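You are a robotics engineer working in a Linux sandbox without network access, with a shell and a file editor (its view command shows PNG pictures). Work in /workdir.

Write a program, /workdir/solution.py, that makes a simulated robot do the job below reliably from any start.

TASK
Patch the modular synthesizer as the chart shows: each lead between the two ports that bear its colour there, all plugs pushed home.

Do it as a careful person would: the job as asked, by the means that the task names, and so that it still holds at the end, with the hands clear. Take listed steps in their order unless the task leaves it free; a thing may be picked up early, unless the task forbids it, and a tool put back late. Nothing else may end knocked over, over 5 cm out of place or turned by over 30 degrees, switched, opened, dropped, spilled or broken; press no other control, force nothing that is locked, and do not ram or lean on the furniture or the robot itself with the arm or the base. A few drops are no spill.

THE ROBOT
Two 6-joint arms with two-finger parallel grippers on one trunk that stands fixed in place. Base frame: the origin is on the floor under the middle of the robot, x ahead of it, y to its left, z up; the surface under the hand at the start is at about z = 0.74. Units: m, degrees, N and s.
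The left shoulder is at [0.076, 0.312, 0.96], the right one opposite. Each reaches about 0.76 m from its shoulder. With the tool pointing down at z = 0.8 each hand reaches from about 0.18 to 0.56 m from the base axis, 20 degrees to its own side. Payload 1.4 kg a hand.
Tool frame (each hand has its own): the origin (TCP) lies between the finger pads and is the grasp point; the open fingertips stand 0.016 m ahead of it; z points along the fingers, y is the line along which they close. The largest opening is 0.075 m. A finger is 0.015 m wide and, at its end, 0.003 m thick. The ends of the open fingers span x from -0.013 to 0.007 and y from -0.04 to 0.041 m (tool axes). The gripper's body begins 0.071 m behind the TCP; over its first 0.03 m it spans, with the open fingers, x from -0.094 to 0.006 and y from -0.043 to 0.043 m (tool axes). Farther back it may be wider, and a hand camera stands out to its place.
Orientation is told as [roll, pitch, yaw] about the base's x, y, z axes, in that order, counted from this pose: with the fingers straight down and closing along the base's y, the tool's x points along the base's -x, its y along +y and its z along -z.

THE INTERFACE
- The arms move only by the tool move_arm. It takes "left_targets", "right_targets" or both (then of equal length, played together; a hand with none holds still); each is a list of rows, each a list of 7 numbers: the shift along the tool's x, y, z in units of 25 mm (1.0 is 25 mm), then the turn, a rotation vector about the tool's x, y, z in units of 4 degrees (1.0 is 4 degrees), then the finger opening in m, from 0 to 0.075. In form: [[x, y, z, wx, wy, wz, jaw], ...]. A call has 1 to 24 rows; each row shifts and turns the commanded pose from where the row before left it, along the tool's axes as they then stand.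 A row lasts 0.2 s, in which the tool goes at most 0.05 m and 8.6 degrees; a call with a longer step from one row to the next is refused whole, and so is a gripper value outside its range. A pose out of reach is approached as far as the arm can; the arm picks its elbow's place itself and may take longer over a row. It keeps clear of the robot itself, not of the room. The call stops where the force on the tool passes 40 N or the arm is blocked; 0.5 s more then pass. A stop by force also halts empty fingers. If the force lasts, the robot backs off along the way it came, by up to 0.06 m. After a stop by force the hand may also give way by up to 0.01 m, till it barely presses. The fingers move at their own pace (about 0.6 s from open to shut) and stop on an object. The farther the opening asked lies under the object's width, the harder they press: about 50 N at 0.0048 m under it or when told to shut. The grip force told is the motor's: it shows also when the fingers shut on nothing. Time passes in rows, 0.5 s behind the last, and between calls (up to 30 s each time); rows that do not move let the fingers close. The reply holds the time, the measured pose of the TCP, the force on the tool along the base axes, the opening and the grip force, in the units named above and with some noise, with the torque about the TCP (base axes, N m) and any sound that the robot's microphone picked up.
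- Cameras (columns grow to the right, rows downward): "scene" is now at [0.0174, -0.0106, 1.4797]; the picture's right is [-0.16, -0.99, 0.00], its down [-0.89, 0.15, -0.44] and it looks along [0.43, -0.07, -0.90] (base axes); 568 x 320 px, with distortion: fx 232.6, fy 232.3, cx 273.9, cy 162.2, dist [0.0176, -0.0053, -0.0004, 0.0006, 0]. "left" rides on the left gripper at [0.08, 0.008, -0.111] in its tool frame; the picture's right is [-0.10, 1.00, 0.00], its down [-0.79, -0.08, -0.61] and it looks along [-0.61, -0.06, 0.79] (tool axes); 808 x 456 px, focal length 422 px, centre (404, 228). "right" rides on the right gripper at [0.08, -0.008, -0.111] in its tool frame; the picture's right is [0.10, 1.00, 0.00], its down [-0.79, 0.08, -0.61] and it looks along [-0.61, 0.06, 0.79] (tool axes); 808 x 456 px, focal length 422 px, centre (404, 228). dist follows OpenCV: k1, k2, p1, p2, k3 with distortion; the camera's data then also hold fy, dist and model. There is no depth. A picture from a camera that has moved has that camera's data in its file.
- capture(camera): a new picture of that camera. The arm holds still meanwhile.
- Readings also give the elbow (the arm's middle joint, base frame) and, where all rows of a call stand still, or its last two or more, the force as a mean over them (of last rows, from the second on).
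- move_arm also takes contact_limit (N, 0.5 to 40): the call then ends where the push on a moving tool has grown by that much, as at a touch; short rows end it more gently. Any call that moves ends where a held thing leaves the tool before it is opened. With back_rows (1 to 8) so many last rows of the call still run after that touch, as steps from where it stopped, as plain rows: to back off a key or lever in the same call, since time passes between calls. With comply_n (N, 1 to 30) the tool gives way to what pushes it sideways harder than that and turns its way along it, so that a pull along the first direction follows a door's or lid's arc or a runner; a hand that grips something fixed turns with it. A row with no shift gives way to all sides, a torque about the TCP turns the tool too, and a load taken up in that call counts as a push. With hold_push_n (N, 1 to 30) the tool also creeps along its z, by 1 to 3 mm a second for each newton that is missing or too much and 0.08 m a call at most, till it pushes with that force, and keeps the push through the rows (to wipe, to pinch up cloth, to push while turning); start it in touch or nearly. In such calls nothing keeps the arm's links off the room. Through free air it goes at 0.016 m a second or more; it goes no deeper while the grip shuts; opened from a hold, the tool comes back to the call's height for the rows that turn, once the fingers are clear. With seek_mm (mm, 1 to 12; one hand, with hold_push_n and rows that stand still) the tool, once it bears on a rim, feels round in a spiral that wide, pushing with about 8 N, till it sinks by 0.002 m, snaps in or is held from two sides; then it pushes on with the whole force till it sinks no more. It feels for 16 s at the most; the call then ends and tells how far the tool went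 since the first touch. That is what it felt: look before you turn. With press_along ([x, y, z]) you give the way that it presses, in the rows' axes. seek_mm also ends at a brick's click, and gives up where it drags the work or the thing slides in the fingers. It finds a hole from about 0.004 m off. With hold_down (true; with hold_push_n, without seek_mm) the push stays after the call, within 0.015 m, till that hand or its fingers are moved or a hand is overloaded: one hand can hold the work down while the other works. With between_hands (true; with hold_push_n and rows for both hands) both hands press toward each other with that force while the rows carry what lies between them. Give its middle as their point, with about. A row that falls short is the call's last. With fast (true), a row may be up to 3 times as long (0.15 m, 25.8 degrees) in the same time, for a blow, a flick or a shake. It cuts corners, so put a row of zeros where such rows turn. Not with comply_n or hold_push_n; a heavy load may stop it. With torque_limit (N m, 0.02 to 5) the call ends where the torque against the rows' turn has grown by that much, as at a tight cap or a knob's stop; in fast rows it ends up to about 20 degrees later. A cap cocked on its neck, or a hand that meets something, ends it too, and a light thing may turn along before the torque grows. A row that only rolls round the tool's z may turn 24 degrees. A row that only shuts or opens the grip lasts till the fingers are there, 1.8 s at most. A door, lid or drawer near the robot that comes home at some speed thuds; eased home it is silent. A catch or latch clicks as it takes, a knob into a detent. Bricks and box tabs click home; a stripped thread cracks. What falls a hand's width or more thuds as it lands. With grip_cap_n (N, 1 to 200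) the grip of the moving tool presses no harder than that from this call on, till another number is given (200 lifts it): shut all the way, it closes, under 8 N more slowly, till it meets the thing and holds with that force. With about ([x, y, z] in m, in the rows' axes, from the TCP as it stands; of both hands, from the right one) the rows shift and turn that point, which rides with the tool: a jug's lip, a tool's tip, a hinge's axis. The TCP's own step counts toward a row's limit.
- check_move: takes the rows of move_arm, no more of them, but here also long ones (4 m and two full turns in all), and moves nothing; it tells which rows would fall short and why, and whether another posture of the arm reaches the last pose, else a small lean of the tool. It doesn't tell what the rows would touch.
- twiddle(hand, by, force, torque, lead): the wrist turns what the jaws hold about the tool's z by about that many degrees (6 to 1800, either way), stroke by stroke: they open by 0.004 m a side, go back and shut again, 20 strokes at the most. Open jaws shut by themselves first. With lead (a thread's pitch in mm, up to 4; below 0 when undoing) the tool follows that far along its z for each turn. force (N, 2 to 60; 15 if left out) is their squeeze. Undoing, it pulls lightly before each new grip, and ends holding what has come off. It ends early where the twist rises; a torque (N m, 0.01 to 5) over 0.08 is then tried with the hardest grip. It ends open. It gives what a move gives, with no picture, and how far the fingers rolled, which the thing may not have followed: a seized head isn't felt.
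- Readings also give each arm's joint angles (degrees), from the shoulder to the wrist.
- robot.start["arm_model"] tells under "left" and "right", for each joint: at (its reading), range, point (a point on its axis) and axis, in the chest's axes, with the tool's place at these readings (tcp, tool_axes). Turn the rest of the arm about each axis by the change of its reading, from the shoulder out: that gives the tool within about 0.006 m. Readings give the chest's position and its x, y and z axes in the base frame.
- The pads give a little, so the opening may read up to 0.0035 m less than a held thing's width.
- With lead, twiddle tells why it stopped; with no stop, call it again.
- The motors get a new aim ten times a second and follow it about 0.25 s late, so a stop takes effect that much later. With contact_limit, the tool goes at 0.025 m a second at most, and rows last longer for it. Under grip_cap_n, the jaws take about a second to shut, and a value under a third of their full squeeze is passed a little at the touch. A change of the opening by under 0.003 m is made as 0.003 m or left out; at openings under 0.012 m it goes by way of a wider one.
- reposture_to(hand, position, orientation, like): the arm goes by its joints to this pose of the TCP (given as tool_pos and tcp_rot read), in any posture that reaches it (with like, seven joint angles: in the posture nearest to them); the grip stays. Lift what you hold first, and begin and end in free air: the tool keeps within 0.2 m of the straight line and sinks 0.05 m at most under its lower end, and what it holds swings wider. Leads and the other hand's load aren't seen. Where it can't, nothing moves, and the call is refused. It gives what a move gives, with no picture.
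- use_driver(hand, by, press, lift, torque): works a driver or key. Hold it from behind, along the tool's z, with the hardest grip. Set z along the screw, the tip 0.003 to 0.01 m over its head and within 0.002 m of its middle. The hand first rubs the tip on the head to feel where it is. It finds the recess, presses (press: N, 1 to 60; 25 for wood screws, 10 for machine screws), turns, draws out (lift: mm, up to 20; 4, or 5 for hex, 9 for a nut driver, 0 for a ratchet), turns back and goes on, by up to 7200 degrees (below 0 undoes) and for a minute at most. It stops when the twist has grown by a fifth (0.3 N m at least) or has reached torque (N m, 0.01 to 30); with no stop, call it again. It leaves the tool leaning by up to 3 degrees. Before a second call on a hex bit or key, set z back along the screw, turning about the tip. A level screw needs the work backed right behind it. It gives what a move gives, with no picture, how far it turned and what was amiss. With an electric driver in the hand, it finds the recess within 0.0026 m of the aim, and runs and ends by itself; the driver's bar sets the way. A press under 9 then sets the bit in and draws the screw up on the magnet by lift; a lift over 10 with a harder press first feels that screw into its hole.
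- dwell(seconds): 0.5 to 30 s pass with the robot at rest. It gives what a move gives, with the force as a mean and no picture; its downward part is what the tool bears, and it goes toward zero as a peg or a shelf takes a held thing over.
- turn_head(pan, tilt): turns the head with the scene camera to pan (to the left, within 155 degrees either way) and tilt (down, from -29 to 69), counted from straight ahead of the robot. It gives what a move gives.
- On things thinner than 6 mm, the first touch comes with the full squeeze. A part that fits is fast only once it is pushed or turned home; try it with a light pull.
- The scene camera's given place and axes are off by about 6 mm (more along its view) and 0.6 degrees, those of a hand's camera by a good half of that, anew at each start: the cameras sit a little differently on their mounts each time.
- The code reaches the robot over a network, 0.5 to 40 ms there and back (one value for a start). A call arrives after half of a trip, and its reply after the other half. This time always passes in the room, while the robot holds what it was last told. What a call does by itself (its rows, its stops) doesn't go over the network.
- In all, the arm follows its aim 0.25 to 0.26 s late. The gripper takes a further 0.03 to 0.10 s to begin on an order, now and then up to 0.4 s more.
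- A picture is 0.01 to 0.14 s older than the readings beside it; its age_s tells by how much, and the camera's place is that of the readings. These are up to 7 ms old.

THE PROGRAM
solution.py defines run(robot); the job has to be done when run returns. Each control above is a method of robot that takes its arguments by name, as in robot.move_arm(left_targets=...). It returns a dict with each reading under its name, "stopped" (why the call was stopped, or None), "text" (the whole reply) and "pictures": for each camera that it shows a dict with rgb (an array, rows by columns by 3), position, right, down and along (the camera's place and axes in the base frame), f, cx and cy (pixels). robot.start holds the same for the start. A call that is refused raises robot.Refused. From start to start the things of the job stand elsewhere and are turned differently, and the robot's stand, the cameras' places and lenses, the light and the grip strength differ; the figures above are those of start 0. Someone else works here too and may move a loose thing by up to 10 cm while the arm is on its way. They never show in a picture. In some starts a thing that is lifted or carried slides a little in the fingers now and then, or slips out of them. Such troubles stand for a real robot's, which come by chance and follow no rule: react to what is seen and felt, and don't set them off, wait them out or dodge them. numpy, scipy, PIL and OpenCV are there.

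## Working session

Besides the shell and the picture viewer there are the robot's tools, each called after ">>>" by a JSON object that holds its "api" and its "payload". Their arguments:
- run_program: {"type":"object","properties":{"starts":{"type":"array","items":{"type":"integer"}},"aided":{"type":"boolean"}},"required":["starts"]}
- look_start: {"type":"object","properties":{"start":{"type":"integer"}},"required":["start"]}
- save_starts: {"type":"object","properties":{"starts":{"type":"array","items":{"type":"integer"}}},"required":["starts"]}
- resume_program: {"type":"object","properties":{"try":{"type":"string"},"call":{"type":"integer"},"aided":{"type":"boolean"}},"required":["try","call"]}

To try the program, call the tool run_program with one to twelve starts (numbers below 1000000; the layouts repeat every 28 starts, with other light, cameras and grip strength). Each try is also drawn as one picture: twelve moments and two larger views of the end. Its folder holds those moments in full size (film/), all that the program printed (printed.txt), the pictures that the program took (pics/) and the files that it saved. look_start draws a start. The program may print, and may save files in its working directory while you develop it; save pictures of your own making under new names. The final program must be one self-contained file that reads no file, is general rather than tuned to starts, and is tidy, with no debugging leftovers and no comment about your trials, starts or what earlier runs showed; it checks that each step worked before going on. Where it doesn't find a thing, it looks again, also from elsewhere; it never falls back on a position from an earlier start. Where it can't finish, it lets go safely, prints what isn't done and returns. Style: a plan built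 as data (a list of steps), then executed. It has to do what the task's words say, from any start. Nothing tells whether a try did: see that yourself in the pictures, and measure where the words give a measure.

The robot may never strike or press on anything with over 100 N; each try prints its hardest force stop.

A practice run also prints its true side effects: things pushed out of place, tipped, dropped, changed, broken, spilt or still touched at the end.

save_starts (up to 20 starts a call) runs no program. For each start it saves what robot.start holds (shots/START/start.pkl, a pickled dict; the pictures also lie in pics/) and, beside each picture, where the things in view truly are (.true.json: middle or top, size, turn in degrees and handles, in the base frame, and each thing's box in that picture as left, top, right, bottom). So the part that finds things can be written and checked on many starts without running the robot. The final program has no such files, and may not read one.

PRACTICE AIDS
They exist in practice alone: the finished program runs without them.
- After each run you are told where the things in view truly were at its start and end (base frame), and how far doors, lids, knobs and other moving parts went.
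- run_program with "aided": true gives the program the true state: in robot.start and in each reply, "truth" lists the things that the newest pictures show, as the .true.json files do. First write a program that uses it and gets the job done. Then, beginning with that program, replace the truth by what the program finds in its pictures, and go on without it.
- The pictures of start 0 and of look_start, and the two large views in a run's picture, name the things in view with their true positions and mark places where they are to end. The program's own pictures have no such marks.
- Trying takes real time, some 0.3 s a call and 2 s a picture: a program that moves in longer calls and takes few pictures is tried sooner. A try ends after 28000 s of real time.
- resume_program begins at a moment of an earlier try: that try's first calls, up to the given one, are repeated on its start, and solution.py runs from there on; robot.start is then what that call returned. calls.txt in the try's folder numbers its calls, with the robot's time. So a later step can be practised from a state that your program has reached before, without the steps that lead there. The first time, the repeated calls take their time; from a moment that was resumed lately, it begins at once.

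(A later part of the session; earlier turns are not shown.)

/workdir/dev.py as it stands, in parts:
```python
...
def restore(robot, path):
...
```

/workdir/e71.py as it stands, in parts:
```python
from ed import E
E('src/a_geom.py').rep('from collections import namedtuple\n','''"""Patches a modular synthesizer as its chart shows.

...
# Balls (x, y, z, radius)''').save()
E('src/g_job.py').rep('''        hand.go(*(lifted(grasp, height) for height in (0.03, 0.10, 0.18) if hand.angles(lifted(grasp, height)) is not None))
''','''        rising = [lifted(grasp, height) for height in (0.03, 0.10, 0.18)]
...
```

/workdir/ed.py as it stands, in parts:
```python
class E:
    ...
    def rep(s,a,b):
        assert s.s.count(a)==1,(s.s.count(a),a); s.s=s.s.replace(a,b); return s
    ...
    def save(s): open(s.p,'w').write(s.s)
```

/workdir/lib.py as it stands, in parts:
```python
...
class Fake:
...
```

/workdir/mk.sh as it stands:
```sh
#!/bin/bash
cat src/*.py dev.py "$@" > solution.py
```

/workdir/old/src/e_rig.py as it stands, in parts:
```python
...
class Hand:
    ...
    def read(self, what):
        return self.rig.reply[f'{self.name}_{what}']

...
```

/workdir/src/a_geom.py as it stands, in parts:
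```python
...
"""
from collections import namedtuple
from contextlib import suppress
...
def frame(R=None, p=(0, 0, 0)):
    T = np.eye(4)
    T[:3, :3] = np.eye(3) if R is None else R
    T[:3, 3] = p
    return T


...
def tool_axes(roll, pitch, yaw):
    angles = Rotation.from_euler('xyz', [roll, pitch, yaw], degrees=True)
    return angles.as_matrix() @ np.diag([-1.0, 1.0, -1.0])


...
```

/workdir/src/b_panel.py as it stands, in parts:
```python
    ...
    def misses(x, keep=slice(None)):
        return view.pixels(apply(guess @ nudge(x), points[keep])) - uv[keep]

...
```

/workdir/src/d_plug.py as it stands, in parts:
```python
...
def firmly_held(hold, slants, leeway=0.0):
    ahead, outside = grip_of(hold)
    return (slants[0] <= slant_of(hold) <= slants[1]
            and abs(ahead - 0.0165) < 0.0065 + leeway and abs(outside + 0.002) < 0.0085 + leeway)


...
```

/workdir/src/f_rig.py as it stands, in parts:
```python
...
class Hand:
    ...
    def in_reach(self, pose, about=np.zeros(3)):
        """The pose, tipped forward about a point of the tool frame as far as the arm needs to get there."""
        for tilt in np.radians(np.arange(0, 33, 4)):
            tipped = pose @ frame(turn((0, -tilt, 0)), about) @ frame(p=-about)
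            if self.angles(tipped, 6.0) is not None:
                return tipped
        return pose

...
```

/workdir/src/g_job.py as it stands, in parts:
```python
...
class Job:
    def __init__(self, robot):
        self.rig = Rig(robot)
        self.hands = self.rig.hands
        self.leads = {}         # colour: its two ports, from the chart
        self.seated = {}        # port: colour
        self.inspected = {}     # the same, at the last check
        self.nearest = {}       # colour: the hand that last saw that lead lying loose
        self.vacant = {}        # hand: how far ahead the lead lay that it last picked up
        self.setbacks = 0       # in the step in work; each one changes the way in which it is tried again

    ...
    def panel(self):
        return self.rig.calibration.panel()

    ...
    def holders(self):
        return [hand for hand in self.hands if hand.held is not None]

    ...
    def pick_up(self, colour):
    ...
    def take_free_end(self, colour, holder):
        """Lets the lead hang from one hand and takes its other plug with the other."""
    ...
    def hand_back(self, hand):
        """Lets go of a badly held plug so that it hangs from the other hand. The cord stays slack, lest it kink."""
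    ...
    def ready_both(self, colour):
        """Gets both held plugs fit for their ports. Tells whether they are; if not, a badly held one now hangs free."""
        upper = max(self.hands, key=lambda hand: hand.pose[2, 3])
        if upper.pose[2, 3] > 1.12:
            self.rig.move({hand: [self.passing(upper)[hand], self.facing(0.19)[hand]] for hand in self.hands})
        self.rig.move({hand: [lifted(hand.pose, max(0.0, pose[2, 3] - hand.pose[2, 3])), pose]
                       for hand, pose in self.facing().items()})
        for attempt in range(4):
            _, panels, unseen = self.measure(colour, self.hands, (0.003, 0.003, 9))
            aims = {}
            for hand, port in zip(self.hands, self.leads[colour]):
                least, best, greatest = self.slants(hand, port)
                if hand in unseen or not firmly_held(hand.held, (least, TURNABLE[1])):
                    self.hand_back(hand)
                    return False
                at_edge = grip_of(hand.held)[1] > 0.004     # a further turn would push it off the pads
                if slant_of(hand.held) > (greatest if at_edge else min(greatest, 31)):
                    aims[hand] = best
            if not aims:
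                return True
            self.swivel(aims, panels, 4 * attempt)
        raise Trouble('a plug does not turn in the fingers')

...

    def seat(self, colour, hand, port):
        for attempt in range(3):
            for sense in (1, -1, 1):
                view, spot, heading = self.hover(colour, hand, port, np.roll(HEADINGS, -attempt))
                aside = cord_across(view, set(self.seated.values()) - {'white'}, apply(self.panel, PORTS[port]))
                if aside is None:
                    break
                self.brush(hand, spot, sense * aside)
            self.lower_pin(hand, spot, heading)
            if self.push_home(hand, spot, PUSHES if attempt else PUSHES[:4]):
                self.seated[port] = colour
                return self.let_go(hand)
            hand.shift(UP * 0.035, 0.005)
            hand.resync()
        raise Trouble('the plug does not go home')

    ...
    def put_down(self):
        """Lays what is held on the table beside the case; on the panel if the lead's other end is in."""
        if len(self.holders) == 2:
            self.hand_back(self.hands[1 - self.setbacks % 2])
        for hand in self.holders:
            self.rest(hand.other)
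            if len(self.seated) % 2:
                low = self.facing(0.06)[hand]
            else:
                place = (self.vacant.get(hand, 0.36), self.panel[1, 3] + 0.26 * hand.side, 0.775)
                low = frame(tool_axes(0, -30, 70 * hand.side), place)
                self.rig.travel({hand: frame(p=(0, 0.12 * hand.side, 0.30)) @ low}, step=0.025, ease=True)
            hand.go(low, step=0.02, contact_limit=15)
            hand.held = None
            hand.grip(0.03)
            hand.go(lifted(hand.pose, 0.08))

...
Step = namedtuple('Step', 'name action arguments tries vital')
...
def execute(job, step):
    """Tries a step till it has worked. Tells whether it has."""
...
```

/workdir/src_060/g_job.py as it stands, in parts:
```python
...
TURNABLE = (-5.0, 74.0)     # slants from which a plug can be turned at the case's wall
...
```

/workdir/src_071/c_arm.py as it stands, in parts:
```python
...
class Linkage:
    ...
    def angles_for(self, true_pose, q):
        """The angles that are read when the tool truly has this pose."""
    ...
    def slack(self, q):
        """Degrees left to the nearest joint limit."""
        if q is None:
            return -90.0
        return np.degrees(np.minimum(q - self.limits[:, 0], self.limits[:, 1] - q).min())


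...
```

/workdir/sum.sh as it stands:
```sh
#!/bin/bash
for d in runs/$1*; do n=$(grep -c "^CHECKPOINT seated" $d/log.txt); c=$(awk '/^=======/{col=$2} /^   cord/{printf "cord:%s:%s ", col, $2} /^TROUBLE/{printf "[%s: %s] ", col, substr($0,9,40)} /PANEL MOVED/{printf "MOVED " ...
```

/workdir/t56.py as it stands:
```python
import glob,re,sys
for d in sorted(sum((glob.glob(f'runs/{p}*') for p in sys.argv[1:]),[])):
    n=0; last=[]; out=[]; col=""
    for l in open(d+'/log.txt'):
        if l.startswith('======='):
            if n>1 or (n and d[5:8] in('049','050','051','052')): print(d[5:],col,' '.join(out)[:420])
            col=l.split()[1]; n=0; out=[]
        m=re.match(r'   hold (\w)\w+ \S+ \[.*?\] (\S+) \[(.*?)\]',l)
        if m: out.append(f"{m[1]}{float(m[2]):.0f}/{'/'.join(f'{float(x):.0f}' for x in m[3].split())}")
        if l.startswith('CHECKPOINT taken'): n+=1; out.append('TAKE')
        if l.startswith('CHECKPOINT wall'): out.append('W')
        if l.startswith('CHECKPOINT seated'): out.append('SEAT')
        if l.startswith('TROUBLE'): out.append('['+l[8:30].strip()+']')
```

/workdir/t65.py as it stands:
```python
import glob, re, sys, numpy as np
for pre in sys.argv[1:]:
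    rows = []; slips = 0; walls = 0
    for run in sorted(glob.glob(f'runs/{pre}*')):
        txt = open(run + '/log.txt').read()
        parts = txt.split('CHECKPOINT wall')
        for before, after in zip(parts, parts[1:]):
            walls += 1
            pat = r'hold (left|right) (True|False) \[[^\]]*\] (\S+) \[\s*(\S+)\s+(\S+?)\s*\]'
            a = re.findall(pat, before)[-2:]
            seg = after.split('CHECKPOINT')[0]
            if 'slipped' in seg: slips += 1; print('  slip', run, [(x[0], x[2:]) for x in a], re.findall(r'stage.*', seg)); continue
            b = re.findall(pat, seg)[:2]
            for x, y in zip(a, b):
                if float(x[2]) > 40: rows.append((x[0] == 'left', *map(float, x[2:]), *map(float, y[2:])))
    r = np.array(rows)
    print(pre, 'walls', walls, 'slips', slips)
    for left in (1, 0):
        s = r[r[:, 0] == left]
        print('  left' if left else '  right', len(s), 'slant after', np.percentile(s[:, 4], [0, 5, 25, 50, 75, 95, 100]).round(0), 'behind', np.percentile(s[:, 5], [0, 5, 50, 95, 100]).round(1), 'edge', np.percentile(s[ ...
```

```bash
cd /workdir; cat > t67.py <<'E'
exec(open('lib.py').read())
LOG = lambda *a: None
job = restore(Fake(), 'runs/071_start799024/ck_667_trouble.pkl'); rig = job.rig
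print(job.vacant, job.panel[:3,3])
for hand in job.hands:
  for py in (-0.12, -0.05, 0.01):
    for x in (0.25, 0.36, 0.46):
        res = []
        for b in (70, 45, 20):
            low = frame(tool_axes(0, -30, b * hand.side), (x, py + 0.26 * hand.side, 0.775))
            high = frame(p=(0, 0.12 * hand.side, 0.30)) @ low
            res.append([round(hand.link.slack(hand.link.angles_for(p, hand.q))) for p in (low, high, hand.in_reach(high))])
        print(hand.name, py, x, res)
E
python3 t67.py
```

```text
{<__main__.Hand object at 0x7efd8bea9be0>: np.float64(0.43550239163563276), <__main__.Hand object at 0x7efda58751d0>: np.float64(0.4365758359079073)} [ 0.331 -0.114  0.788]
left -0.12 0.25 [[-4, -12, -12], [23, 0, 0], [28, 11, 11]]
left -0.12 0.36 [[11, -6, -6], [40, 9, 9], [46, 19, 19]]
left -0.12 0.46 [[20, -19, -19], [49, 5, 9], [67, 18, 18]]
left -0.05 0.25 [[10, -2, -2], [23, 9, 9], [15, 15, 15]]
left -0.05 0.36 [[23, 2, 6], [44, 15, 15], [36, 22, 22]]
left -0.05 0.46 [[30, -7, 8], [59, 11, 11], [60, 20, 20]]
left 0.01 0.25 [[23, 7, 7], [14, 15, 15], [8, 17, 17]]
left 0.01 0.36 [[35, 8, 8], [37, 19, 19], [31, 24, 24]]
left 0.01 0.46 [[39, -2, 7], [63, 14, 14], [56, 21, 21]]
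right -0.12 0.25 [[15, 21, 21], [9, 24, 24], [7, 21, 21]]
right -0.12 0.36 [[41, 18, 18], [34, 25, 25], [31, 25, 25]]
right -0.12 0.46 [[56, 3, 11], [59, 17, 17], [56, 19, 19]]
right -0.05 0.25 [[18, 14, 14], [10, 21, 21], [5, 20, 20]]
right -0.05 0.36 [[42, 14, 14], [34, 23, 23], [29, 26, 26]]
right -0.05 0.46 [[44, 3, 8], [60, 18, 18], [54, 23, 23]]
right 0.01 0.25 [[18, 6, 7], [17, 15, 15], [9, 18, 18]]
right 0.01 0.36 [[29, 8, 8], [39, 20, 20], [32, 26, 26]]
right 0.01 0.46 [[34, -1, 6], [63, 16, 16], [57, 23, 23]]
```

```bash
cd /workdir; cat > e1.py <<'E'
from ed import E
e = E('src/g_job.py')
e.rep("tool_axes(0, -30, 70 * hand.side), place)", "tool_axes(0, -30, 40 * hand.side), place)")
e.rep("""        self.setbacks = 0       # in the step""", """        self.misses = Counter()     # port: how often a plug in its present hold has failed to go in there
        self.setbacks = 0       # in the step""")
e.rep("""                if hand in unseen or not firmly_held(hand.held, (least, TURNABLE[1])):
                    self.hand_back(hand)
""", """                if hand in unseen or self.misses[port] > 1 or not firmly_held(hand.held, (least, TURNABLE[1])):
                    self.misses[port] = 0
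                    self.hand_back(hand)
""")
e.rep("""    def seat(self, colour, hand, port):
        for attempt in range(3):
""", """    def seat(self, colour, hand, port):
        self.misses[port] += 1
        for attempt in range(3):
""")
e.rep("""                self.seated[port] = colour
""", """                self.seated[port], self.misses[port] = colour, 0
""")
e.rep("""        self.leads = {}         # colour: its two ports, from the chart
        self.seated = {}        # port: colour
        self.inspected = {}     # the same, at the last check
        self.nearest = {}       # colour: the hand that last saw that lead lying loose
        self.vacant = {}        # hand: how far ahead the lead lay that it last picked up
""", """        self.leads = {}             # colour: its two ports, from the chart
        self.seated = {}            # port: colour
        self.inspected = {}         # the same, at the last check
        self.nearest = {}           # colour: the hand that last saw that lead lying loose
        self.vacant = {}            # hand: how far ahead the lead lay that it last picked up
""")
e.rep("self.setbacks = 0       # in the step", "self.setbacks = 0           # in the step")
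e.save()
E('src/a_geom.py').rep("from collections import namedtuple", "from collections import Counter, namedtuple").save()
E
python3 e1.py; cat > x2.py <<'E'

def run(robot):
    job = restore(robot, '/workdir/runs/071_start799024/ck_373_turned.pkl'); rig = job.rig; L, R = job.hands
    execute(job, Step('patch', job.patch, ('green',), 3, True))
    job.setbacks = 0
    job.pick_up('blue')
    job.take_free_end('blue', job.holders[0])
    job.ready_both('blue')
    execute(job, Step('put', job.put_down, (), 3, True))
    execute(job, Step('patch', job.patch, ('blue',), 3, True))
    execute(job, Step('take the hands clear', job.finish, (), 3, True))
E
./mk.sh x2.py; head -30 src/a_geom.py
```

```text
"""Patches a modular synthesizer as its chart shows.

The arms are first gauged against the synthesizer's panel, and the chart is read. Then, lead by lead: one hand picks up
a plug, the other takes the plug that hangs free, both plugs are turned in the fingers against the case's back wall,
and each is pushed into its port till it snaps. At last the plugs are looked at, and what is amiss is done again.
"""
from collections import Counter, namedtuple
from contextlib import suppress
from functools import partial
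from itertools import product

import numpy as np
import cv2
from scipy.interpolate import interp1d
from scipy.optimize import least_squares
from scipy.spatial.transform import Rotation

cv2.setNumThreads(1)

HANDS = ('left', 'right')
UP = np.array([0.0, 0.0, 1.0])


# ---------------------------------------------------------------- geometry

def unit(v):
    return v / np.sqrt(np.einsum('...i,...i', v, v) + 1e-20)[..., None]


def turn(rotvec):
```

>>> {"api": "resume_program", "payload": {"try": "071_start799024", "call": 373}}

```text
start 799024: the program ran to its end; ended at 717 s after 167 calls; force stops 0; side effects: none; picture: runs/072_start799024/film.png
truly, at the start (base frame, m): red patch lead middle [0.377, 0.273, 0.751]; red plug middle [0.352, 0.178, 0.754], turned 27.0 degrees; red plug middle [0.39, 0.175, 0.754], turned 85.0 degrees; orange patch lead middle [0.45, 0.268, 0.751]; orange plug middle [0.424, 0.173, 0.754], turned 34.0 degrees; orange plug middle [0.462, 0.17, 0.754], turned 157.0 degrees; yellow patch lead middle [0.374, -0.494, 0.751]; yellow plug middle [0.363, -0.396, 0.754], turned 87.0 degrees; yellow plug middle [0.401, -0.399, 0.754], turned 139.0 degrees; green patch lead middle [0.444, -0.5, 0.751]; green plug middle [0.433, -0.402, 0.754], turned 160.0 degrees; green plug middle [0.471, -0.405, 0.754], turned 16.0 degrees; blue patch lead middle [0.306, 0.278, 0.751]; blue plug middle [0.28, 0.183, 0.754], turned 34.0 degrees; blue plug middle [0.318, 0.18, 0.754], turned 46.0 degrees; purple patch lead middle [0.235, -0.482, 0.751]
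truly, at the end (base frame, m): red patch lead middle [0.397, 0.002, 0.807]; red plug middle [0.348, 0.027, 0.799], turned 138.0 degrees; red plug middle [0.382, -0.035, 0.799], turned 98.0 degrees; orange patch lead middle [0.391, -0.028, 0.816]; orange plug middle [0.384, 0.026, 0.799], turned 121.0 degrees; orange plug middle [0.346, -0.065, 0.799], turned 97.0 degrees; yellow patch lead middle [0.402, -0.081, 0.821]; yellow plug middle [0.381, -0.096, 0.799], turned 45.0 degrees; yellow plug middle [0.347, -0.034, 0.799], turned 84.0 degrees; green patch lead middle [0.403, -0.091, 0.835]; green plug middle [0.379, -0.157, 0.799], turned 47.0 degrees; green plug middle [0.347, -0.004, 0.799], turned 100.0 degrees; blue patch lead middle [0.416, -0.166, 0.833]; blue plug middle [0.342, -0.187, 0.799], turned 132.0 degrees; blue plug middle [0.38, -0.127, 0.799], turned -169.0 degrees; purple patch lead middle [0.235, -0.482, 0.751]
```

```bash
cd /workdir; ./sum.sh 072; grep -v "settle\|arrived\|dwell\|panel \|travel\|capture\|standing\|    fit" runs/072_start799024/log.txt | grep -v "^#" | cut -c1-150 | head -70; grep -c heard runs/072_start799024/log.txt;  grep heard runs/072_start799024/log.txt | grep -o "heard.*" | sort | uniq -c; ./mk.sh x1.py; python3 -c "
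for s in (820016,830020,840021,850027,860001,870029,880003,890035,900011,910013): print(s, s%28)"
```

```text
072_start799024 seats=4 taken=2 wall=2 nose=0   
======= green
   hold left True [-6.2  0.  26.6] 6.3 [14.3  3.8] tilt 5.6 
   hold right True [-2.   0.1 26.6] 17.6 [14.5  2.5] tilt 6.3 
CHECKPOINT turned 377
CHECKPOINT over 378
   hold left True [-6.3 -0.1 26.6] 7.0 [14.2  4. ] tilt 0.8 
   tip - port [ 3.2  3.5 13.2] [ 0.    0.01 -1.  ] heading -35 ahead 0.04
   nose 5.1 [ 0.4  0.5 -8.7]
   nose -3.4 True
CHECKPOINT seated 392
CHECKPOINT over 393
   hold right True [-2.1  0.2 26.4] 18.4 [14.2  2.7] tilt 1.5 
   tip - port [ 0.4 -2.5  8.4] [-0.01 -0.02 -1.  ] heading 35 ahead 0.02
   nose 7.6 [ 0.4  0.  -6.2]
   nose -2.4 True
CHECKPOINT seated 406
CHECKPOINT done 406
   plug blue 0.61 [0.3119 0.1759 0.754 ] [-0.07 -1.   -0.04] 
   plug blue 0.59 [0.2739 0.1791 0.7544] [-0.08 -1.   -0.03] 
   plug blue 0.59 [0.2734 0.1794 0.7519] [-0.1  -0.99  0.01] 
   plug blue 0.58 [0.3119 0.1766 0.7557] [-0.07 -1.   -0.06] 
   plug blue 0.64 [0.2738 0.1806 0.7512] [-0.1  -0.99 -0.  ] 
   plug blue 0.61 [0.312  0.1777 0.756 ] [-0.1  -0.99 -0.02] 
   hanging 0.65 [ 0.7  0.2 -0.3] [ 0.02 -0.1  -0.99] [-24.8   1.8  91.8] 
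   hanging 0.64 [-0.1  4.5  0.5] [ 0.02 -0.05 -1.  ] [-23.2   2.3  43.4] 
   hanging 0.69 [-1.4 -3.  -0.5] [ 0.04 -0.03 -1.  ] [ 2.5 -0.1  0.5] 
   caught 0 61.2 [16.3 -4.4]
CHECKPOINT taken 436
   hold left True [ 6.2 -0.2 20. ] 55.3 [12.9  0.8] tilt 44.0 
   hold right True [12.6  0.2 16.1] 62.1 [16.6 -4.1] tilt 49.9 
CHECKPOINT wall 442
   short [ 4.2 11.5] [20. 16.] [np.float64(-3.4), np.float64(0.2)]
   short [ 2.9 10.2] [20. 16.] [np.float64(-3.2), np.float64(0.7)]
   short [1.2 6.5] [20. 16.] [np.float64(-2.5), np.float64(2.7)]
   short [-0.4  1.7] [20. 16.] [np.float64(-1.7), np.float64(3.7)]
   short [-0.5 -2.1] [20. 16.] [np.float64(-1.7), np.float64(4.0)]
   hold left True [-1.6 -0.1 25.6] 18.4 [13.7  2. ] tilt 7.3 
   hold right True [ 0.3  0.2 25.7] 19.9 [14.4  0.6] tilt 8.2 
======= put
CHECKPOINT done 462
======= blue
   plug blue 0.64 [0.2914 0.1543 0.7526] [0.64 0.77 0.01] 
   plug blue 0.63 [0.2898 0.1563 0.7534] [ 0.62  0.79 -0.07] 
   plug blue 0.63 [0.2904 0.1563 0.7552] [ 0.62  0.78 -0.02] 
CHECKPOINT picked 478
   hanging 0.59 [ -1.5 -19.5  -4.4] [-0.09  0.31 -0.95] [-11.5  -8.4  73.7] 
   hanging 0.56 [-6.4 -9.7  2.5] [-0.1   0.26 -0.96] [-22.6   4.5  30.1] 
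   hanging 0.5 [-3.5 -1.  -0.2] [-0.06  0.34 -0.94] [1.3 6.2 0.5] 
   caught 0 43.1 [16.5 -4.3]
CHECKPOINT taken 495
   hold left True [10.2 -0.2 20.5] 59.6 [16.5  0.2] tilt 47.5 
   hold right True [12.4 -0.1 16.8] 39.1 [14.1 -9.7] tilt 27.0 
CHECKPOINT wall 501
   short [8.3 4.4] [20. 16.] [np.float64(0.6), np.float64(0.9)]
   short [5.7 1.9] [20. 16.] [np.float64(1.5), np.float64(1.2)]
   short [2.1 0.3] [20. 16.] [np.float64(2.5), np.float64(1.9)]
   short [-2.6  0.2] [20. 16.] [np.float64(3.2), np.float64(1.8)]
   hold left True [-0.6 -0.2 29. ] 20.8 [17.1  2.8] tilt 8.7 
   hold right True [ 7.6  0.1 19.1] 17.0 [10.2 -9. ] tilt 5.3 
CHECKPOINT turned 511
CHECKPOINT over 512
   hold left True [-0.6 -0.  29. ] 22.9 [17.   3.5] tilt 2.2 
   tip - port [-2.4  0.8 13.7] [-0.03  0.02 -1.  ] heading -35 ahead 0.04
   nose 7.8 [ 0.2  0.5 -6. ]
   nose -4.1 True
CHECKPOINT seated 528
CHECKPOINT over 529
   hold right True [ 7.7  0.1 18.9] 17.5 [10.1 -9.1] tilt 1.0 
   tip - port [-1.1 -2.8 12.2] [-0.01 -0.01 -1.  ] heading 35 ahead 0.02
   nose 5.3 [ 0.1  0.1 -8.5]
4
      4 heard: snap']
820016 8
830020 16
840021 21
850027 3
860001 9
870029 13
880003 19
890035 27
900011 7
910013 13
```

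>>> {"api": "run_program", "payload": {"starts": [812016,826021,840015,854017,868020,882027,896009,910005,924002,938022]}}

```text
start 812016: the program ran to its end; ended at 742 s after 574 calls; force stops 0; side effects: none; picture: runs/073_start812016/film.png
truly, at the start (base frame, m): red patch lead middle [0.377, 0.273, 0.751]; red plug middle [0.352, 0.178, 0.754], turned 27.0 degrees; red plug middle [0.39, 0.175, 0.754], turned 85.0 degrees; orange patch lead middle [0.45, 0.268, 0.751]; orange plug middle [0.424, 0.173, 0.754], turned 34.0 degrees; orange plug middle [0.462, 0.17, 0.754], turned 157.0 degrees; yellow patch lead middle [0.374, -0.494, 0.751]; yellow plug middle [0.363, -0.396, 0.754], turned 87.0 degrees; yellow plug middle [0.401, -0.399, 0.754], turned 139.0 degrees; green patch lead middle [0.444, -0.5, 0.751]; green plug middle [0.433, -0.402, 0.754], turned 160.0 degrees; green plug middle [0.471, -0.405, 0.754], turned 16.0 degrees; blue patch lead middle [0.306, 0.278, 0.751]; blue plug middle [0.28, 0.183, 0.754], turned 34.0 degrees; blue plug middle [0.318, 0.18, 0.754], turned 46.0 degrees; purple patch lead middle [0.235, -0.482, 0.751]
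truly, at the end (base frame, m): red patch lead middle [0.401, 0.0, 0.807]; red plug middle [0.349, 0.027, 0.799], turned 149.0 degrees; red plug middle [0.383, -0.035, 0.799], turned 94.0 degrees; orange patch lead middle [0.414, -0.027, 0.816]; orange plug middle [0.385, 0.026, 0.799], turned 147.0 degrees; orange plug middle [0.346, -0.065, 0.799], turned 91.0 degrees; yellow patch lead middle [0.403, -0.085, 0.823]; yellow plug middle [0.381, -0.096, 0.799], turned 30.0 degrees; yellow plug middle [0.347, -0.034, 0.799], turned 85.0 degrees; green patch lead middle [0.387, -0.094, 0.827]; green plug middle [0.38, -0.157, 0.799], turned 45.0 degrees; green plug middle [0.348, -0.004, 0.799], turned 87.0 degrees; blue patch lead middle [0.411, -0.15, 0.827]; blue plug middle [0.343, -0.187, 0.799], turned 113.0 degrees; blue plug middle [0.38, -0.127, 0.799], turned 140.0 degrees; purple patch lead middle [0.407, -0.153, 0.849]

start 826021: the program ran to its end; ended at 880 s after 697 calls; force stops 0; side effects: none; picture: runs/073_start826021/film.png
truly, at the start (base frame, m): red patch lead middle [0.38, 0.246, 0.751]; red plug middle [0.357, 0.151, 0.754], turned 29.0 degrees; red plug middle [0.395, 0.149, 0.754], turned 87.0 degrees; orange patch lead middle [0.452, 0.244, 0.751]; orange plug middle [0.429, 0.148, 0.754], turned 36.0 degrees; orange plug middle [0.467, 0.146, 0.754], turned 159.0 degrees; yellow patch lead middle [0.406, -0.466, 0.751]; yellow plug middle [0.385, -0.37, 0.754], turned 93.0 degrees; yellow plug middle [0.423, -0.37, 0.754], turned 145.0 degrees; green patch lead middle [0.476, -0.465, 0.751]; green plug middle [0.455, -0.369, 0.754], turned 166.0 degrees; green plug middle [0.493, -0.368, 0.754],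 turned 22.0 degrees; blue patch lead middle [0.308, 0.25, 0.751]; blue plug middle [0.285, 0.154, 0.754], turned 35.0 degrees; blue plug middle [0.323, 0.152, 0.754], turned 47.0 degrees; purple patch lead middle [0.266, -0.47, 0.751]
truly, at the end (base frame, m): red patch lead middle [0.406, 0.001, 0.814]; red plug middle [0.351, 0.027, 0.799], turned 154.0 degrees; red plug middle [0.386, -0.034, 0.799], turned 98.0 degrees; orange patch lead middle [0.417, -0.026, 0.815]; orange plug middle [0.387, 0.027, 0.799], turned 149.0 degrees; orange plug middle [0.35, -0.064, 0.799], turned 101.0 degrees; yellow patch lead middle [0.407, -0.082, 0.823]; yellow plug middle [0.385, -0.095, 0.799], turned 50.0 degrees; yellow plug middle [0.35, -0.034, 0.799], turned 85.0 degrees; green patch lead middle [0.391, -0.095, 0.826]; green plug middle [0.385, -0.156, 0.799], turned 32.0 degrees; green plug middle [0.35, -0.003, 0.799], turned 85.0 degrees; blue patch lead middle [0.415, -0.145, 0.828]; blue plug middle [0.348, -0.186, 0.799], turned 115.0 degrees; blue plug middle [0.385, -0.126, 0.799], turned 155.0 degrees; purple patch lead middle [0.413, -0.15, 0.838]

start 840015: the program ran to its end; ended at 1015 s after 822 calls; force stops 0; side effects: none; picture: runs/073_start840015/film.png
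truly, at the start (base frame, m): red patch lead middle [0.315, 0.355, 0.751]; red plug middle [0.296, 0.258, 0.754], turned 31.0 degrees; red plug middle [0.334, 0.258, 0.754], turned 90.0 degrees; orange patch lead middle [0.387, 0.355, 0.751]; orange plug middle [0.368, 0.258, 0.754], turned 38.0 degrees; orange plug middle [0.406, 0.258, 0.754], turned 161.0 degrees; yellow patch lead middle [0.343, -0.362, 0.751]; yellow plug middle [0.33, -0.265, 0.754], turned 88.0 degrees; yellow plug middle [0.368, -0.267, 0.754], turned 139.0 degrees; green patch lead middle [0.412, -0.367, 0.751]; green plug middle [0.4, -0.269, 0.754], turned 160.0 degrees; green plug middle [0.438, -0.272, 0.754], turned 17.0 degrees; blue patch lead middle [0.243, 0.355, 0.751]; blue plug middle [0.224, 0.258, 0.754], turned 38.0 degrees; blue plug middle [0.262, 0.258, 0.754], turned 50.0 degrees; purple patch lead middle [0.203, -0.353, 0.751]
truly, at the end (base frame, m): red patch lead middle [0.331, 0.135, 0.81]; red plug middle [0.303, 0.078, 0.799], turned 115.0 degrees; red plug middle [0.26, 0.135, 0.799], turned 153.0 degrees; orange patch lead middle [0.334, 0.08, 0.813]; orange plug middle [0.296, 0.139, 0.799], turned 148.0 degrees; orange plug middle [0.271, 0.044, 0.799], turned 85.0 degrees; yellow patch lead middle [0.301, 0.017, 0.81]; yellow plug middle [0.31, 0.018, 0.799], turned 46.0 degrees; yellow plug middle [0.267, 0.074, 0.799], turned 118.0 degrees; green patch lead middle [0.324, 0.019, 0.824]; green plug middle [0.317, -0.043, 0.799], turned 38.0 degrees; green plug middle [0.264, 0.104, 0.799], turned 104.0 degrees; blue patch lead middle [0.352, -0.047, 0.823]; blue plug middle [0.285, -0.078, 0.799], turned 113.0 degrees; blue plug middle [0.314, -0.013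, 0.799], turned 137.0 degrees; purple patch lead middle [0.346, -0.032, 0.837]

start 854017: the program ran to its end; ended at 825 s after 658 calls; force stops 0; side effects: none; picture: runs/073_start854017/film.png
truly, at the start (base frame, m): red patch lead middle [0.315, 0.354, 0.751]; red plug middle [0.296, 0.258, 0.754], turned 31.0 degrees; red plug middle [0.334, 0.258, 0.754], turned 90.0 degrees; orange patch lead middle [0.387, 0.355, 0.751]; orange plug middle [0.368, 0.258, 0.754], turned 38.0 degrees; orange plug middle [0.406, 0.258, 0.754], turned 161.0 degrees; yellow patch lead middle [0.333, -0.365, 0.751]; yellow plug middle [0.322, -0.268, 0.754], turned 87.0 degrees; yellow plug middle [0.36, -0.271, 0.754], turned 139.0 degrees; green patch lead middle [0.403, -0.371, 0.751]; green plug middle [0.392, -0.273, 0.754], turned 160.0 degrees; green plug middle [0.43, -0.276, 0.754], turned 17.0 degrees; blue patch lead middle [0.243, 0.355, 0.751]; blue plug middle [0.224, 0.258, 0.754], turned 38.0 degrees; blue plug middle [0.262, 0.258, 0.754], turned 50.0 degrees; purple patch lead middle [0.194, -0.355, 0.751]
truly, at the end (base frame, m): red patch lead middle [0.345, 0.132, 0.811]; red plug middle [0.318, 0.074, 0.799], turned 107.0 degrees; red plug middle [0.275, 0.131, 0.799], turned 152.0 degrees; orange patch lead middle [0.348, 0.077, 0.812]; orange plug middle [0.311, 0.135, 0.799], turned 132.0 degrees; orange plug middle [0.285, 0.04, 0.799], turned 99.0 degrees; yellow patch lead middle [0.354, 0.038, 0.825]; yellow plug middle [0.282, 0.07, 0.799], turned 68.0 degrees; yellow plug middle [0.324, 0.014, 0.799], turned 41.0 degrees; green patch lead middle [0.33, 0.013, 0.824]; green plug middle [0.331, -0.047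, 0.799], turned 27.0 degrees; green plug middle [0.278, 0.101, 0.799], turned 100.0 degrees; blue patch lead middle [0.367, -0.05, 0.828]; blue plug middle [0.298, -0.081, 0.799], turned 111.0 degrees; blue plug middle [0.328, -0.017, 0.799], turned 129.0 degrees; purple patch lead middle [0.36, -0.041, 0.84]

start 868020: the program ran to its end; ended at 749 s after 583 calls; force stops 0; side effects: none; picture: runs/073_start868020/film.png
truly, at the start (base frame, m): red patch lead middle [0.385, 0.33, 0.751]; red plug middle [0.358, 0.236, 0.754], turned 27.0 degrees; red plug middle [0.396, 0.233, 0.754], turned 85.0 degrees; orange patch lead middle [0.457, 0.325, 0.751]; orange plug middle [0.43, 0.23, 0.754], turned 34.0 degrees; orange plug middle [0.468, 0.227, 0.754], turned 157.0 degrees; yellow patch lead middle [0.395, -0.436, 0.751]; yellow plug middle [0.373, -0.34, 0.754], turned 94.0 degrees; yellow plug middle [0.411, -0.339, 0.754], turned 145.0 degrees; green patch lead middle [0.465, -0.434, 0.751]; green plug middle [0.443, -0.338, 0.754], turned 166.0 degrees; green plug middle [0.481, -0.337, 0.754], turned 23.0 degrees; blue patch lead middle [0.314, 0.337, 0.751]; blue plug middle [0.286, 0.242, 0.754], turned 33.0 degrees; blue plug middle [0.324, 0.239, 0.754], turned 45.0 degrees; purple patch lead middle [0.255, -0.44, 0.751]
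truly, at the end (base frame, m): red patch lead middle [0.364, 0.07, 0.816]; red plug middle [0.306, 0.092, 0.799], turned 133.0 degrees; red plug middle [0.347, 0.034, 0.799], turned 95.0 degrees; orange patch lead middle [0.378, 0.042, 0.82]; orange plug middle [0.342, 0.095, 0.799], turned 134.0 degrees; orange plug middle [0.314, 0.001, 0.799], turned 95.0 degrees; yellow patch lead middle [0.374, -0.015, 0.823]; yellow plug middle [0.352, -0.027, 0.799], turned 27.0 degrees; yellow plug middle [0.311, 0.031, 0.799], turned 88.0 degrees; green patch lead middle [0.359, -0.026, 0.825]; green plug middle [0.358, -0.088, 0.799], turned 47.0 degrees; green plug middle [0.309, 0.061, 0.799], turned 88.0 degrees; blue patch lead middle [0.392, -0.087, 0.825]; blue plug middle [0.324, -0.121, 0.799], turned 113.0 degrees; blue plug middle [0.355, -0.057, 0.799], turned 127.0 degrees; purple patch lead middle [0.389, -0.079, 0.833]

start 882027: the program ran to its end; ended at 757 s after 589 calls; force stops 0; side effects: none; picture: runs/073_start882027/film.png
truly, at the start (base frame, m): red patch lead middle [0.37, 0.339, 0.751]; red plug middle [0.355, 0.242, 0.754], turned 34.0 degrees; red plug middle [0.393, 0.244, 0.754], turned 92.0 degrees; orange patch lead middle [0.443, 0.342, 0.751]; orange plug middle [0.427, 0.245, 0.754], turned 41.0 degrees; orange plug middle [0.465, 0.246, 0.754], turned 164.0 degrees; yellow patch lead middle [0.391, -0.398, 0.751]; yellow plug middle [0.376, -0.301, 0.754], turned 90.0 degrees; yellow plug middle [0.414, -0.302, 0.754], turned 141.0 degrees; green patch lead middle [0.461, -0.401, 0.751]; green plug middle [0.446, -0.304, 0.754], turned 162.0 degrees; green plug middle [0.484, -0.305, 0.754],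 turned 19.0 degrees; blue patch lead middle [0.299, 0.337, 0.751]; blue plug middle [0.283, 0.239, 0.754], turned 40.0 degrees; blue plug middle [0.321, 0.241, 0.754], turned 52.0 degrees; purple patch lead middle [0.251, -0.393, 0.751]
truly, at the end (base frame, m): red patch lead middle [0.419, 0.069, 0.807]; red plug middle [0.369, 0.093, 0.799], turned 155.0 degrees; red plug middle [0.407, 0.033, 0.799], turned 95.0 degrees; orange patch lead middle [0.415, 0.043, 0.815]; orange plug middle [0.405, 0.094, 0.799], turned 135.0 degrees; orange plug middle [0.373, 0.001, 0.799], turned 95.0 degrees; yellow patch lead middle [0.425, -0.011, 0.822]; yellow plug middle [0.41, -0.028, 0.799], turned 41.0 degrees; yellow plug middle [0.371, 0.032, 0.799], turned 85.0 degrees; green patch lead middle [0.415, -0.027, 0.825]; green plug middle [0.413, -0.088, 0.799], turned 36.0 degrees; green plug middle [0.37, 0.062, 0.799], turned 86.0 degrees; blue patch lead middle [0.447, -0.098, 0.826]; blue plug middle [0.378, -0.121, 0.799], turned 114.0 degrees; blue plug middle [0.412, -0.058, 0.799], turned 132.0 degrees; purple patch lead middle [0.442, -0.078, 0.846]

start 896009: the program ran to its end; ended at 714 s after 565 calls; force stops 0; side effects: none; picture: runs/073_start896009/film.png
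truly, at the start (base frame, m): red patch lead middle [0.373, 0.334, 0.751]; red plug middle [0.346, 0.24, 0.754], turned 27.0 degrees; red plug middle [0.384, 0.236, 0.754], turned 85.0 degrees; orange patch lead middle [0.445, 0.328, 0.751]; orange plug middle [0.418, 0.234, 0.754], turned 34.0 degrees; orange plug middle [0.456, 0.23, 0.754], turned 157.0 degrees; yellow patch lead middle [0.414, -0.415, 0.751]; yellow plug middle [0.389, -0.319, 0.754], turned 95.0 degrees; yellow plug middle [0.427, -0.317, 0.754], turned 147.0 degrees; green patch lead middle [0.484, -0.411, 0.751]; green plug middle [0.459, -0.315, 0.754], turned 168.0 degrees; green plug middle [0.497, -0.313, 0.754], turned 24.0 degrees; blue patch lead middle [0.302, 0.34, 0.751]; blue plug middle [0.275, 0.246, 0.754], turned 33.0 degrees; blue plug middle [0.312, 0.242, 0.754], turned 45.0 degrees; purple patch lead middle [0.274, -0.423, 0.751]
truly, at the end (base frame, m): red patch lead middle [0.414, 0.068, 0.816]; red plug middle [0.358, 0.087, 0.799], turned 135.0 degrees; red plug middle [0.399, 0.029, 0.799], turned 96.0 degrees; orange patch lead middle [0.43, 0.037, 0.822]; orange plug middle [0.393, 0.09, 0.799], turned 135.0 degrees; orange plug middle [0.366, -0.004, 0.799], turned 96.0 degrees; yellow patch lead middle [0.425, -0.02, 0.824]; yellow plug middle [0.404, -0.032, 0.799], turned 28.0 degrees; yellow plug middle [0.363, 0.026, 0.799], turned 85.0 degrees; green patch lead middle [0.411, -0.032, 0.825]; green plug middle [0.41, -0.092, 0.799], turned 33.0 degrees; green plug middle [0.36, 0.056, 0.799], turned 85.0 degrees; blue patch lead middle [0.444, -0.089, 0.823]; blue plug middle [0.376, -0.126, 0.799], turned 113.0 degrees; blue plug middle [0.407, -0.062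, 0.799], turned 134.0 degrees; purple patch lead middle [0.437, -0.089, 0.831]

start 910005: the program ran to its end; ended at 806 s after 644 calls; force stops 0; side effects: none; picture: runs/073_start910005/film.png
truly, at the start (base frame, m): red patch lead middle [0.375, 0.355, 0.751]; red plug middle [0.349, 0.26, 0.754], turned 27.0 degrees; red plug middle [0.387, 0.257, 0.754], turned 85.0 degrees; orange patch lead middle [0.448, 0.349, 0.751]; orange plug middle [0.421, 0.254, 0.754], turned 34.0 degrees; orange plug middle [0.459, 0.251, 0.754], turned 157.0 degrees; yellow patch lead middle [0.399, -0.413, 0.751]; yellow plug middle [0.374, -0.318, 0.754], turned 95.0 degrees; yellow plug middle [0.412, -0.315, 0.754], turned 147.0 degrees; green patch lead middle [0.469, -0.409, 0.751]; green plug middle [0.444, -0.313, 0.754], turned 168.0 degrees; green plug middle [0.482, -0.311, 0.754], turned 25.0 degrees; blue patch lead middle [0.304, 0.361, 0.751]; blue plug middle [0.278, 0.265, 0.754], turned 33.0 degrees; blue plug middle [0.315, 0.263, 0.754], turned 45.0 degrees; purple patch lead middle [0.26, -0.422, 0.751]
truly, at the end (base frame, m): red patch lead middle [0.388, 0.048, 0.805]; red plug middle [0.338, 0.078, 0.799], turned 149.0 degrees; red plug middle [0.372, 0.016, 0.799], turned 99.0 degrees; orange patch lead middle [0.381, 0.025, 0.814]; orange plug middle [0.374, 0.077, 0.799], turned 127.0 degrees; orange plug middle [0.335, -0.013, 0.799], turned 88.0 degrees; yellow patch lead middle [0.39, -0.029, 0.82]; yellow plug middle [0.369, -0.045, 0.799], turned 49.0 degrees; yellow plug middle [0.336, 0.017, 0.799], turned 87.0 degrees; green patch lead middle [0.389, -0.038, 0.832]; green plug middle [0.367, -0.106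, 0.799], turned 49.0 degrees; green plug middle [0.337, 0.048, 0.799], turned 93.0 degrees; blue patch lead middle [0.403, -0.106, 0.822]; blue plug middle [0.33, -0.135, 0.799], turned 117.0 degrees; blue plug middle [0.368, -0.075, 0.799], turned 140.0 degrees; purple patch lead middle [0.396, -0.102, 0.829]

start 924002: the program ran to its end; ended at 821 s after 660 calls; force stops 0; side effects: none; picture: runs/073_start924002/film.png
truly, at the start (base frame, m): red patch lead middle [0.383, 0.348, 0.751]; red plug middle [0.345, 0.258, 0.754], turned 19.0 degrees; red plug middle [0.382, 0.25, 0.754], turned 78.0 degrees; orange patch lead middle [0.455, 0.334, 0.751]; orange plug middle [0.416, 0.243, 0.754], turned 26.0 degrees; orange plug middle [0.453, 0.235, 0.754], turned 149.0 degrees; yellow patch lead middle [0.389, -0.452, 0.751]; yellow plug middle [0.382, -0.354, 0.754], turned 85.0 degrees; yellow plug middle [0.42, -0.358, 0.754], turned 136.0 degrees; green patch lead middle [0.458, -0.461, 0.751]; green plug middle [0.451, -0.362, 0.754], turned 157.0 degrees; green plug middle [0.489, -0.367, 0.754], turned 14.0 degrees; blue patch lead middle [0.314, 0.364, 0.751]; blue plug middle [0.275, 0.273, 0.754], turned 26.0 degrees; blue plug middle [0.312, 0.265, 0.754], turned 38.0 degrees; purple patch lead middle [0.25, -0.435, 0.751]
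truly, at the end (base frame, m): red patch lead middle [0.409, 0.054, 0.807]; red plug middle [0.396, 0.019, 0.799], turned 98.0 degrees; orange patch lead middle [0.404, 0.027, 0.819]; orange plug middle [0.401, 0.08, 0.799], turned 137.0 degrees; orange plug middle [0.358, -0.009, 0.799], turned 95.0 degrees; yellow patch lead middle [0.412, -0.03, 0.823]; yellow plug middle [0.391, -0.042, 0.799], turned 44.0 degrees; yellow plug middle [0.36, 0.022, 0.799], turned 88.0 degrees; green patch lead middle [0.398, -0.043, 0.825]; green plug middle [0.386, -0.103, 0.799], turned 28.0 degrees; green plug middle [0.362, 0.052, 0.799], turned 85.0 degrees; blue patch lead middle [0.419, -0.114, 0.822]; blue plug middle [0.348, -0.13, 0.799], turned 113.0 degrees; blue plug middle [0.389, -0.072, 0.799], turned 135.0 degrees; purple patch lead middle [0.418, -0.096, 0.836]; purple plug middle [0.355, -0.039, 0.799], turned 49.0 degrees

start 938022: the program ran to its end; ended at 725 s after 564 calls; force stops 0; side effects: none; picture: runs/073_start938022/film.png
truly, at the start (base frame, m): red patch lead middle [0.363, 0.323, 0.751]; red plug middle [0.358, 0.225, 0.754], turned 40.0 degrees; red plug middle [0.396, 0.23, 0.754], turned 98.0 degrees; orange patch lead middle [0.435, 0.334, 0.751]; orange plug middle [0.43, 0.235, 0.754], turned 47.0 degrees; orange plug middle [0.467, 0.24, 0.754], turned 170.0 degrees; yellow patch lead middle [0.408, -0.451, 0.751]; yellow plug middle [0.39, -0.355, 0.754], turned 92.0 degrees; yellow plug middle [0.428, -0.355, 0.754], turned 143.0 degrees; green patch lead middle [0.478, -0.452, 0.751]; green plug middle [0.46, -0.355, 0.754], turned 164.0 degrees; green plug middle [0.498, -0.355, 0.754], turned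 21.0 degrees; blue patch lead middle [0.292, 0.313, 0.751]; blue plug middle [0.287, 0.215, 0.754], turned 46.0 degrees; blue plug middle [0.325, 0.22, 0.754], turned 58.0 degrees; purple patch lead middle [0.268, -0.451, 0.751]
truly, at the end (base frame, m): red patch lead middle [0.38, 0.072, 0.814]; red plug middle [0.324, 0.095, 0.799], turned 143.0 degrees; red plug middle [0.362, 0.035, 0.799], turned 97.0 degrees; orange patch lead middle [0.371, 0.045, 0.816]; orange plug middle [0.36, 0.096, 0.799], turned 130.0 degrees; orange plug middle [0.327, 0.003, 0.799], turned 96.0 degrees; yellow patch lead middle [0.385, -0.012, 0.823]; yellow plug middle [0.364, -0.026, 0.799], turned 52.0 degrees; yellow plug middle [0.326, 0.034, 0.799], turned 98.0 degrees; green patch lead middle [0.371, -0.025, 0.826]; green plug middle [0.367, -0.087, 0.799], turned 48.0 degrees; green plug middle [0.325, 0.064, 0.799], turned 88.0 degrees; blue patch lead middle [0.402, -0.089, 0.824]; blue plug middle [0.332, -0.119, 0.799], turned 127.0 degrees; blue plug middle [0.366, -0.056, 0.799], turned 132.0 degrees; purple patch lead middle [0.398, -0.076, 0.833]
```

```bash
cd /workdir; cp -r src src_073; ./sum.sh 073; python3 t56.py 073; python3 t42.py 073; python3 t65.py 073
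```

```text
073_start812016 seats=14 taken=7 wall=7 nose=0  faults {} 0  
073_start826021 seats=14 taken=9 wall=8 nose=5  faults {} 0  
073_start840015 seats=14 taken=12 wall=11 nose=0 [yellow: the plugs cannot be got into a good hold] cord:yellow:193 cord:yellow:230 cord:yellow:174  faults {} 0  
073_start854017 seats=14 taken=7 wall=11 nose=0 cord:blue:123  faults {} 0  
073_start868020 seats=14 taken=7 wall=7 nose=2  faults {} 0  
073_start882027 seats=14 taken=7 wall=7 nose=4 cord:yellow:52  faults {} 0  
073_start896009 seats=14 taken=7 wall=7 nose=0  faults {} 0  
073_start910005 seats=14 taken=7 wall=7 nose=10 cord:orange:202 cord:orange:217 cord:orange:242  faults {} 0  
073_start924002 seats=14 taken=7 wall=7 nose=12 cord:orange:239 cord:orange:249 cord:orange:289  faults {} 0  
073_start938022 seats=14 taken=7 wall=7 nose=0 [read: the chart cannot be read Trouble]  faults {} 0  
073_start826021 white TAKE l62/18/-4 r56/12/-2 W l15/16/-2 r24/11/0 TAKE l34/18/4 r27/11/1 W l8/20/4 r28/11/1 TAKE l29/18/2 r28/11/1 l30/18/3 l35/14/1 SEAT r29/10/1 SEAT
073_start840015 yellow TAKE l58/16/-3 r56/14/0 W l19/16/9 r18/14/2 TAKE l28/10/-7 r18/14/2 TAKE l30/12/-12 r18/14/2 TAKE l31/11/-12 r18/14/2 TAKE l30/10/-12 r18/14/2 TAKE [the plugs cannot be go] l30/13/-10 r19/14/1 W l14/11/-9 r19/14/2 l15/10/-9 SEAT r19/14/1 r19/14/1 r18/14/1 SEAT
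144
0 12 5 first 1.0 any 1.0 lat 1.7
12 18 27 first 0.89 any 0.93 lat 4.3
18 22 65 first 0.97 any 0.98 lat 5.8
22 26 33 first 1.0 any 1.0 lat 7.7
26 30 8 first 1.0 any 1.0 lat 7.7
30 45 3 first 0.67 any 0.67 lat 10.8
073_start826021 white left 30.4 2.6 cord 0 seek 1 stops 0 False [4.4, 0.7, -6.1, -7.0, -9.8] [-8.8, 6.5, 25.1]
073_start868020 white right 18.2 2.5 cord 0 seek 0 stops 0 True [1.6, -2.7, -6.3] [-4.6, -2.7, 25.6]
073_start882027 yellow right 19.8 3.5 cord 0 seek 0 stops 0 False [-0.9, -5.9, -6.1, -7.9] [-3.3, -2.0, 25.4]
073_start910005 orange left 16.6 0.7 cord 0 seek 0 stops 0 False [0.9, -3.5, -4.3, -5.9] [-1.8, 2.2, 24.7]
073_start910005 orange left 17.8 0.2 cord 242 seek 0 stops 0 True [1.0, -2.9, -3.4, -4.8, -4.8, -4.8, -4.3] [-3.8, 3.6, 24.7]
073_start924002 orange left 17.6 2.7 cord 0 seek 1 stops 0 False [3.2, 0.5, -3.4, -3.6, -5.9] [-2.5, 2.6, 25.7]
073_start924002 orange left 17.1 2.6 cord 289 seek 0 stops 0 True [0.0, -4.1, -4.3, -6.1, -6.4, -7.2] [-4.0, 4.5, 24.0]
073_start924002 white left 14.7 -0.5 cord 0 seek 0 stops 0 True [1.4, -4.3, -7.6] [-1.2, 2.1, 23.5]
073 walls 79 slips 0
  left 70 slant after [10. 15. 18. 19. 21. 24. 29.] behind [11.8 12.4 14.4 15.8 16.4] edge [-2.7 -1.9  1.4  3.6  9.2]
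  right 70 slant after [ 9. 16. 19. 20. 23. 26. 31.] behind [10.7 11.5 14.  16.6 17.7] edge [-1.6 -1.4  1.4  3.2  4.4]
```

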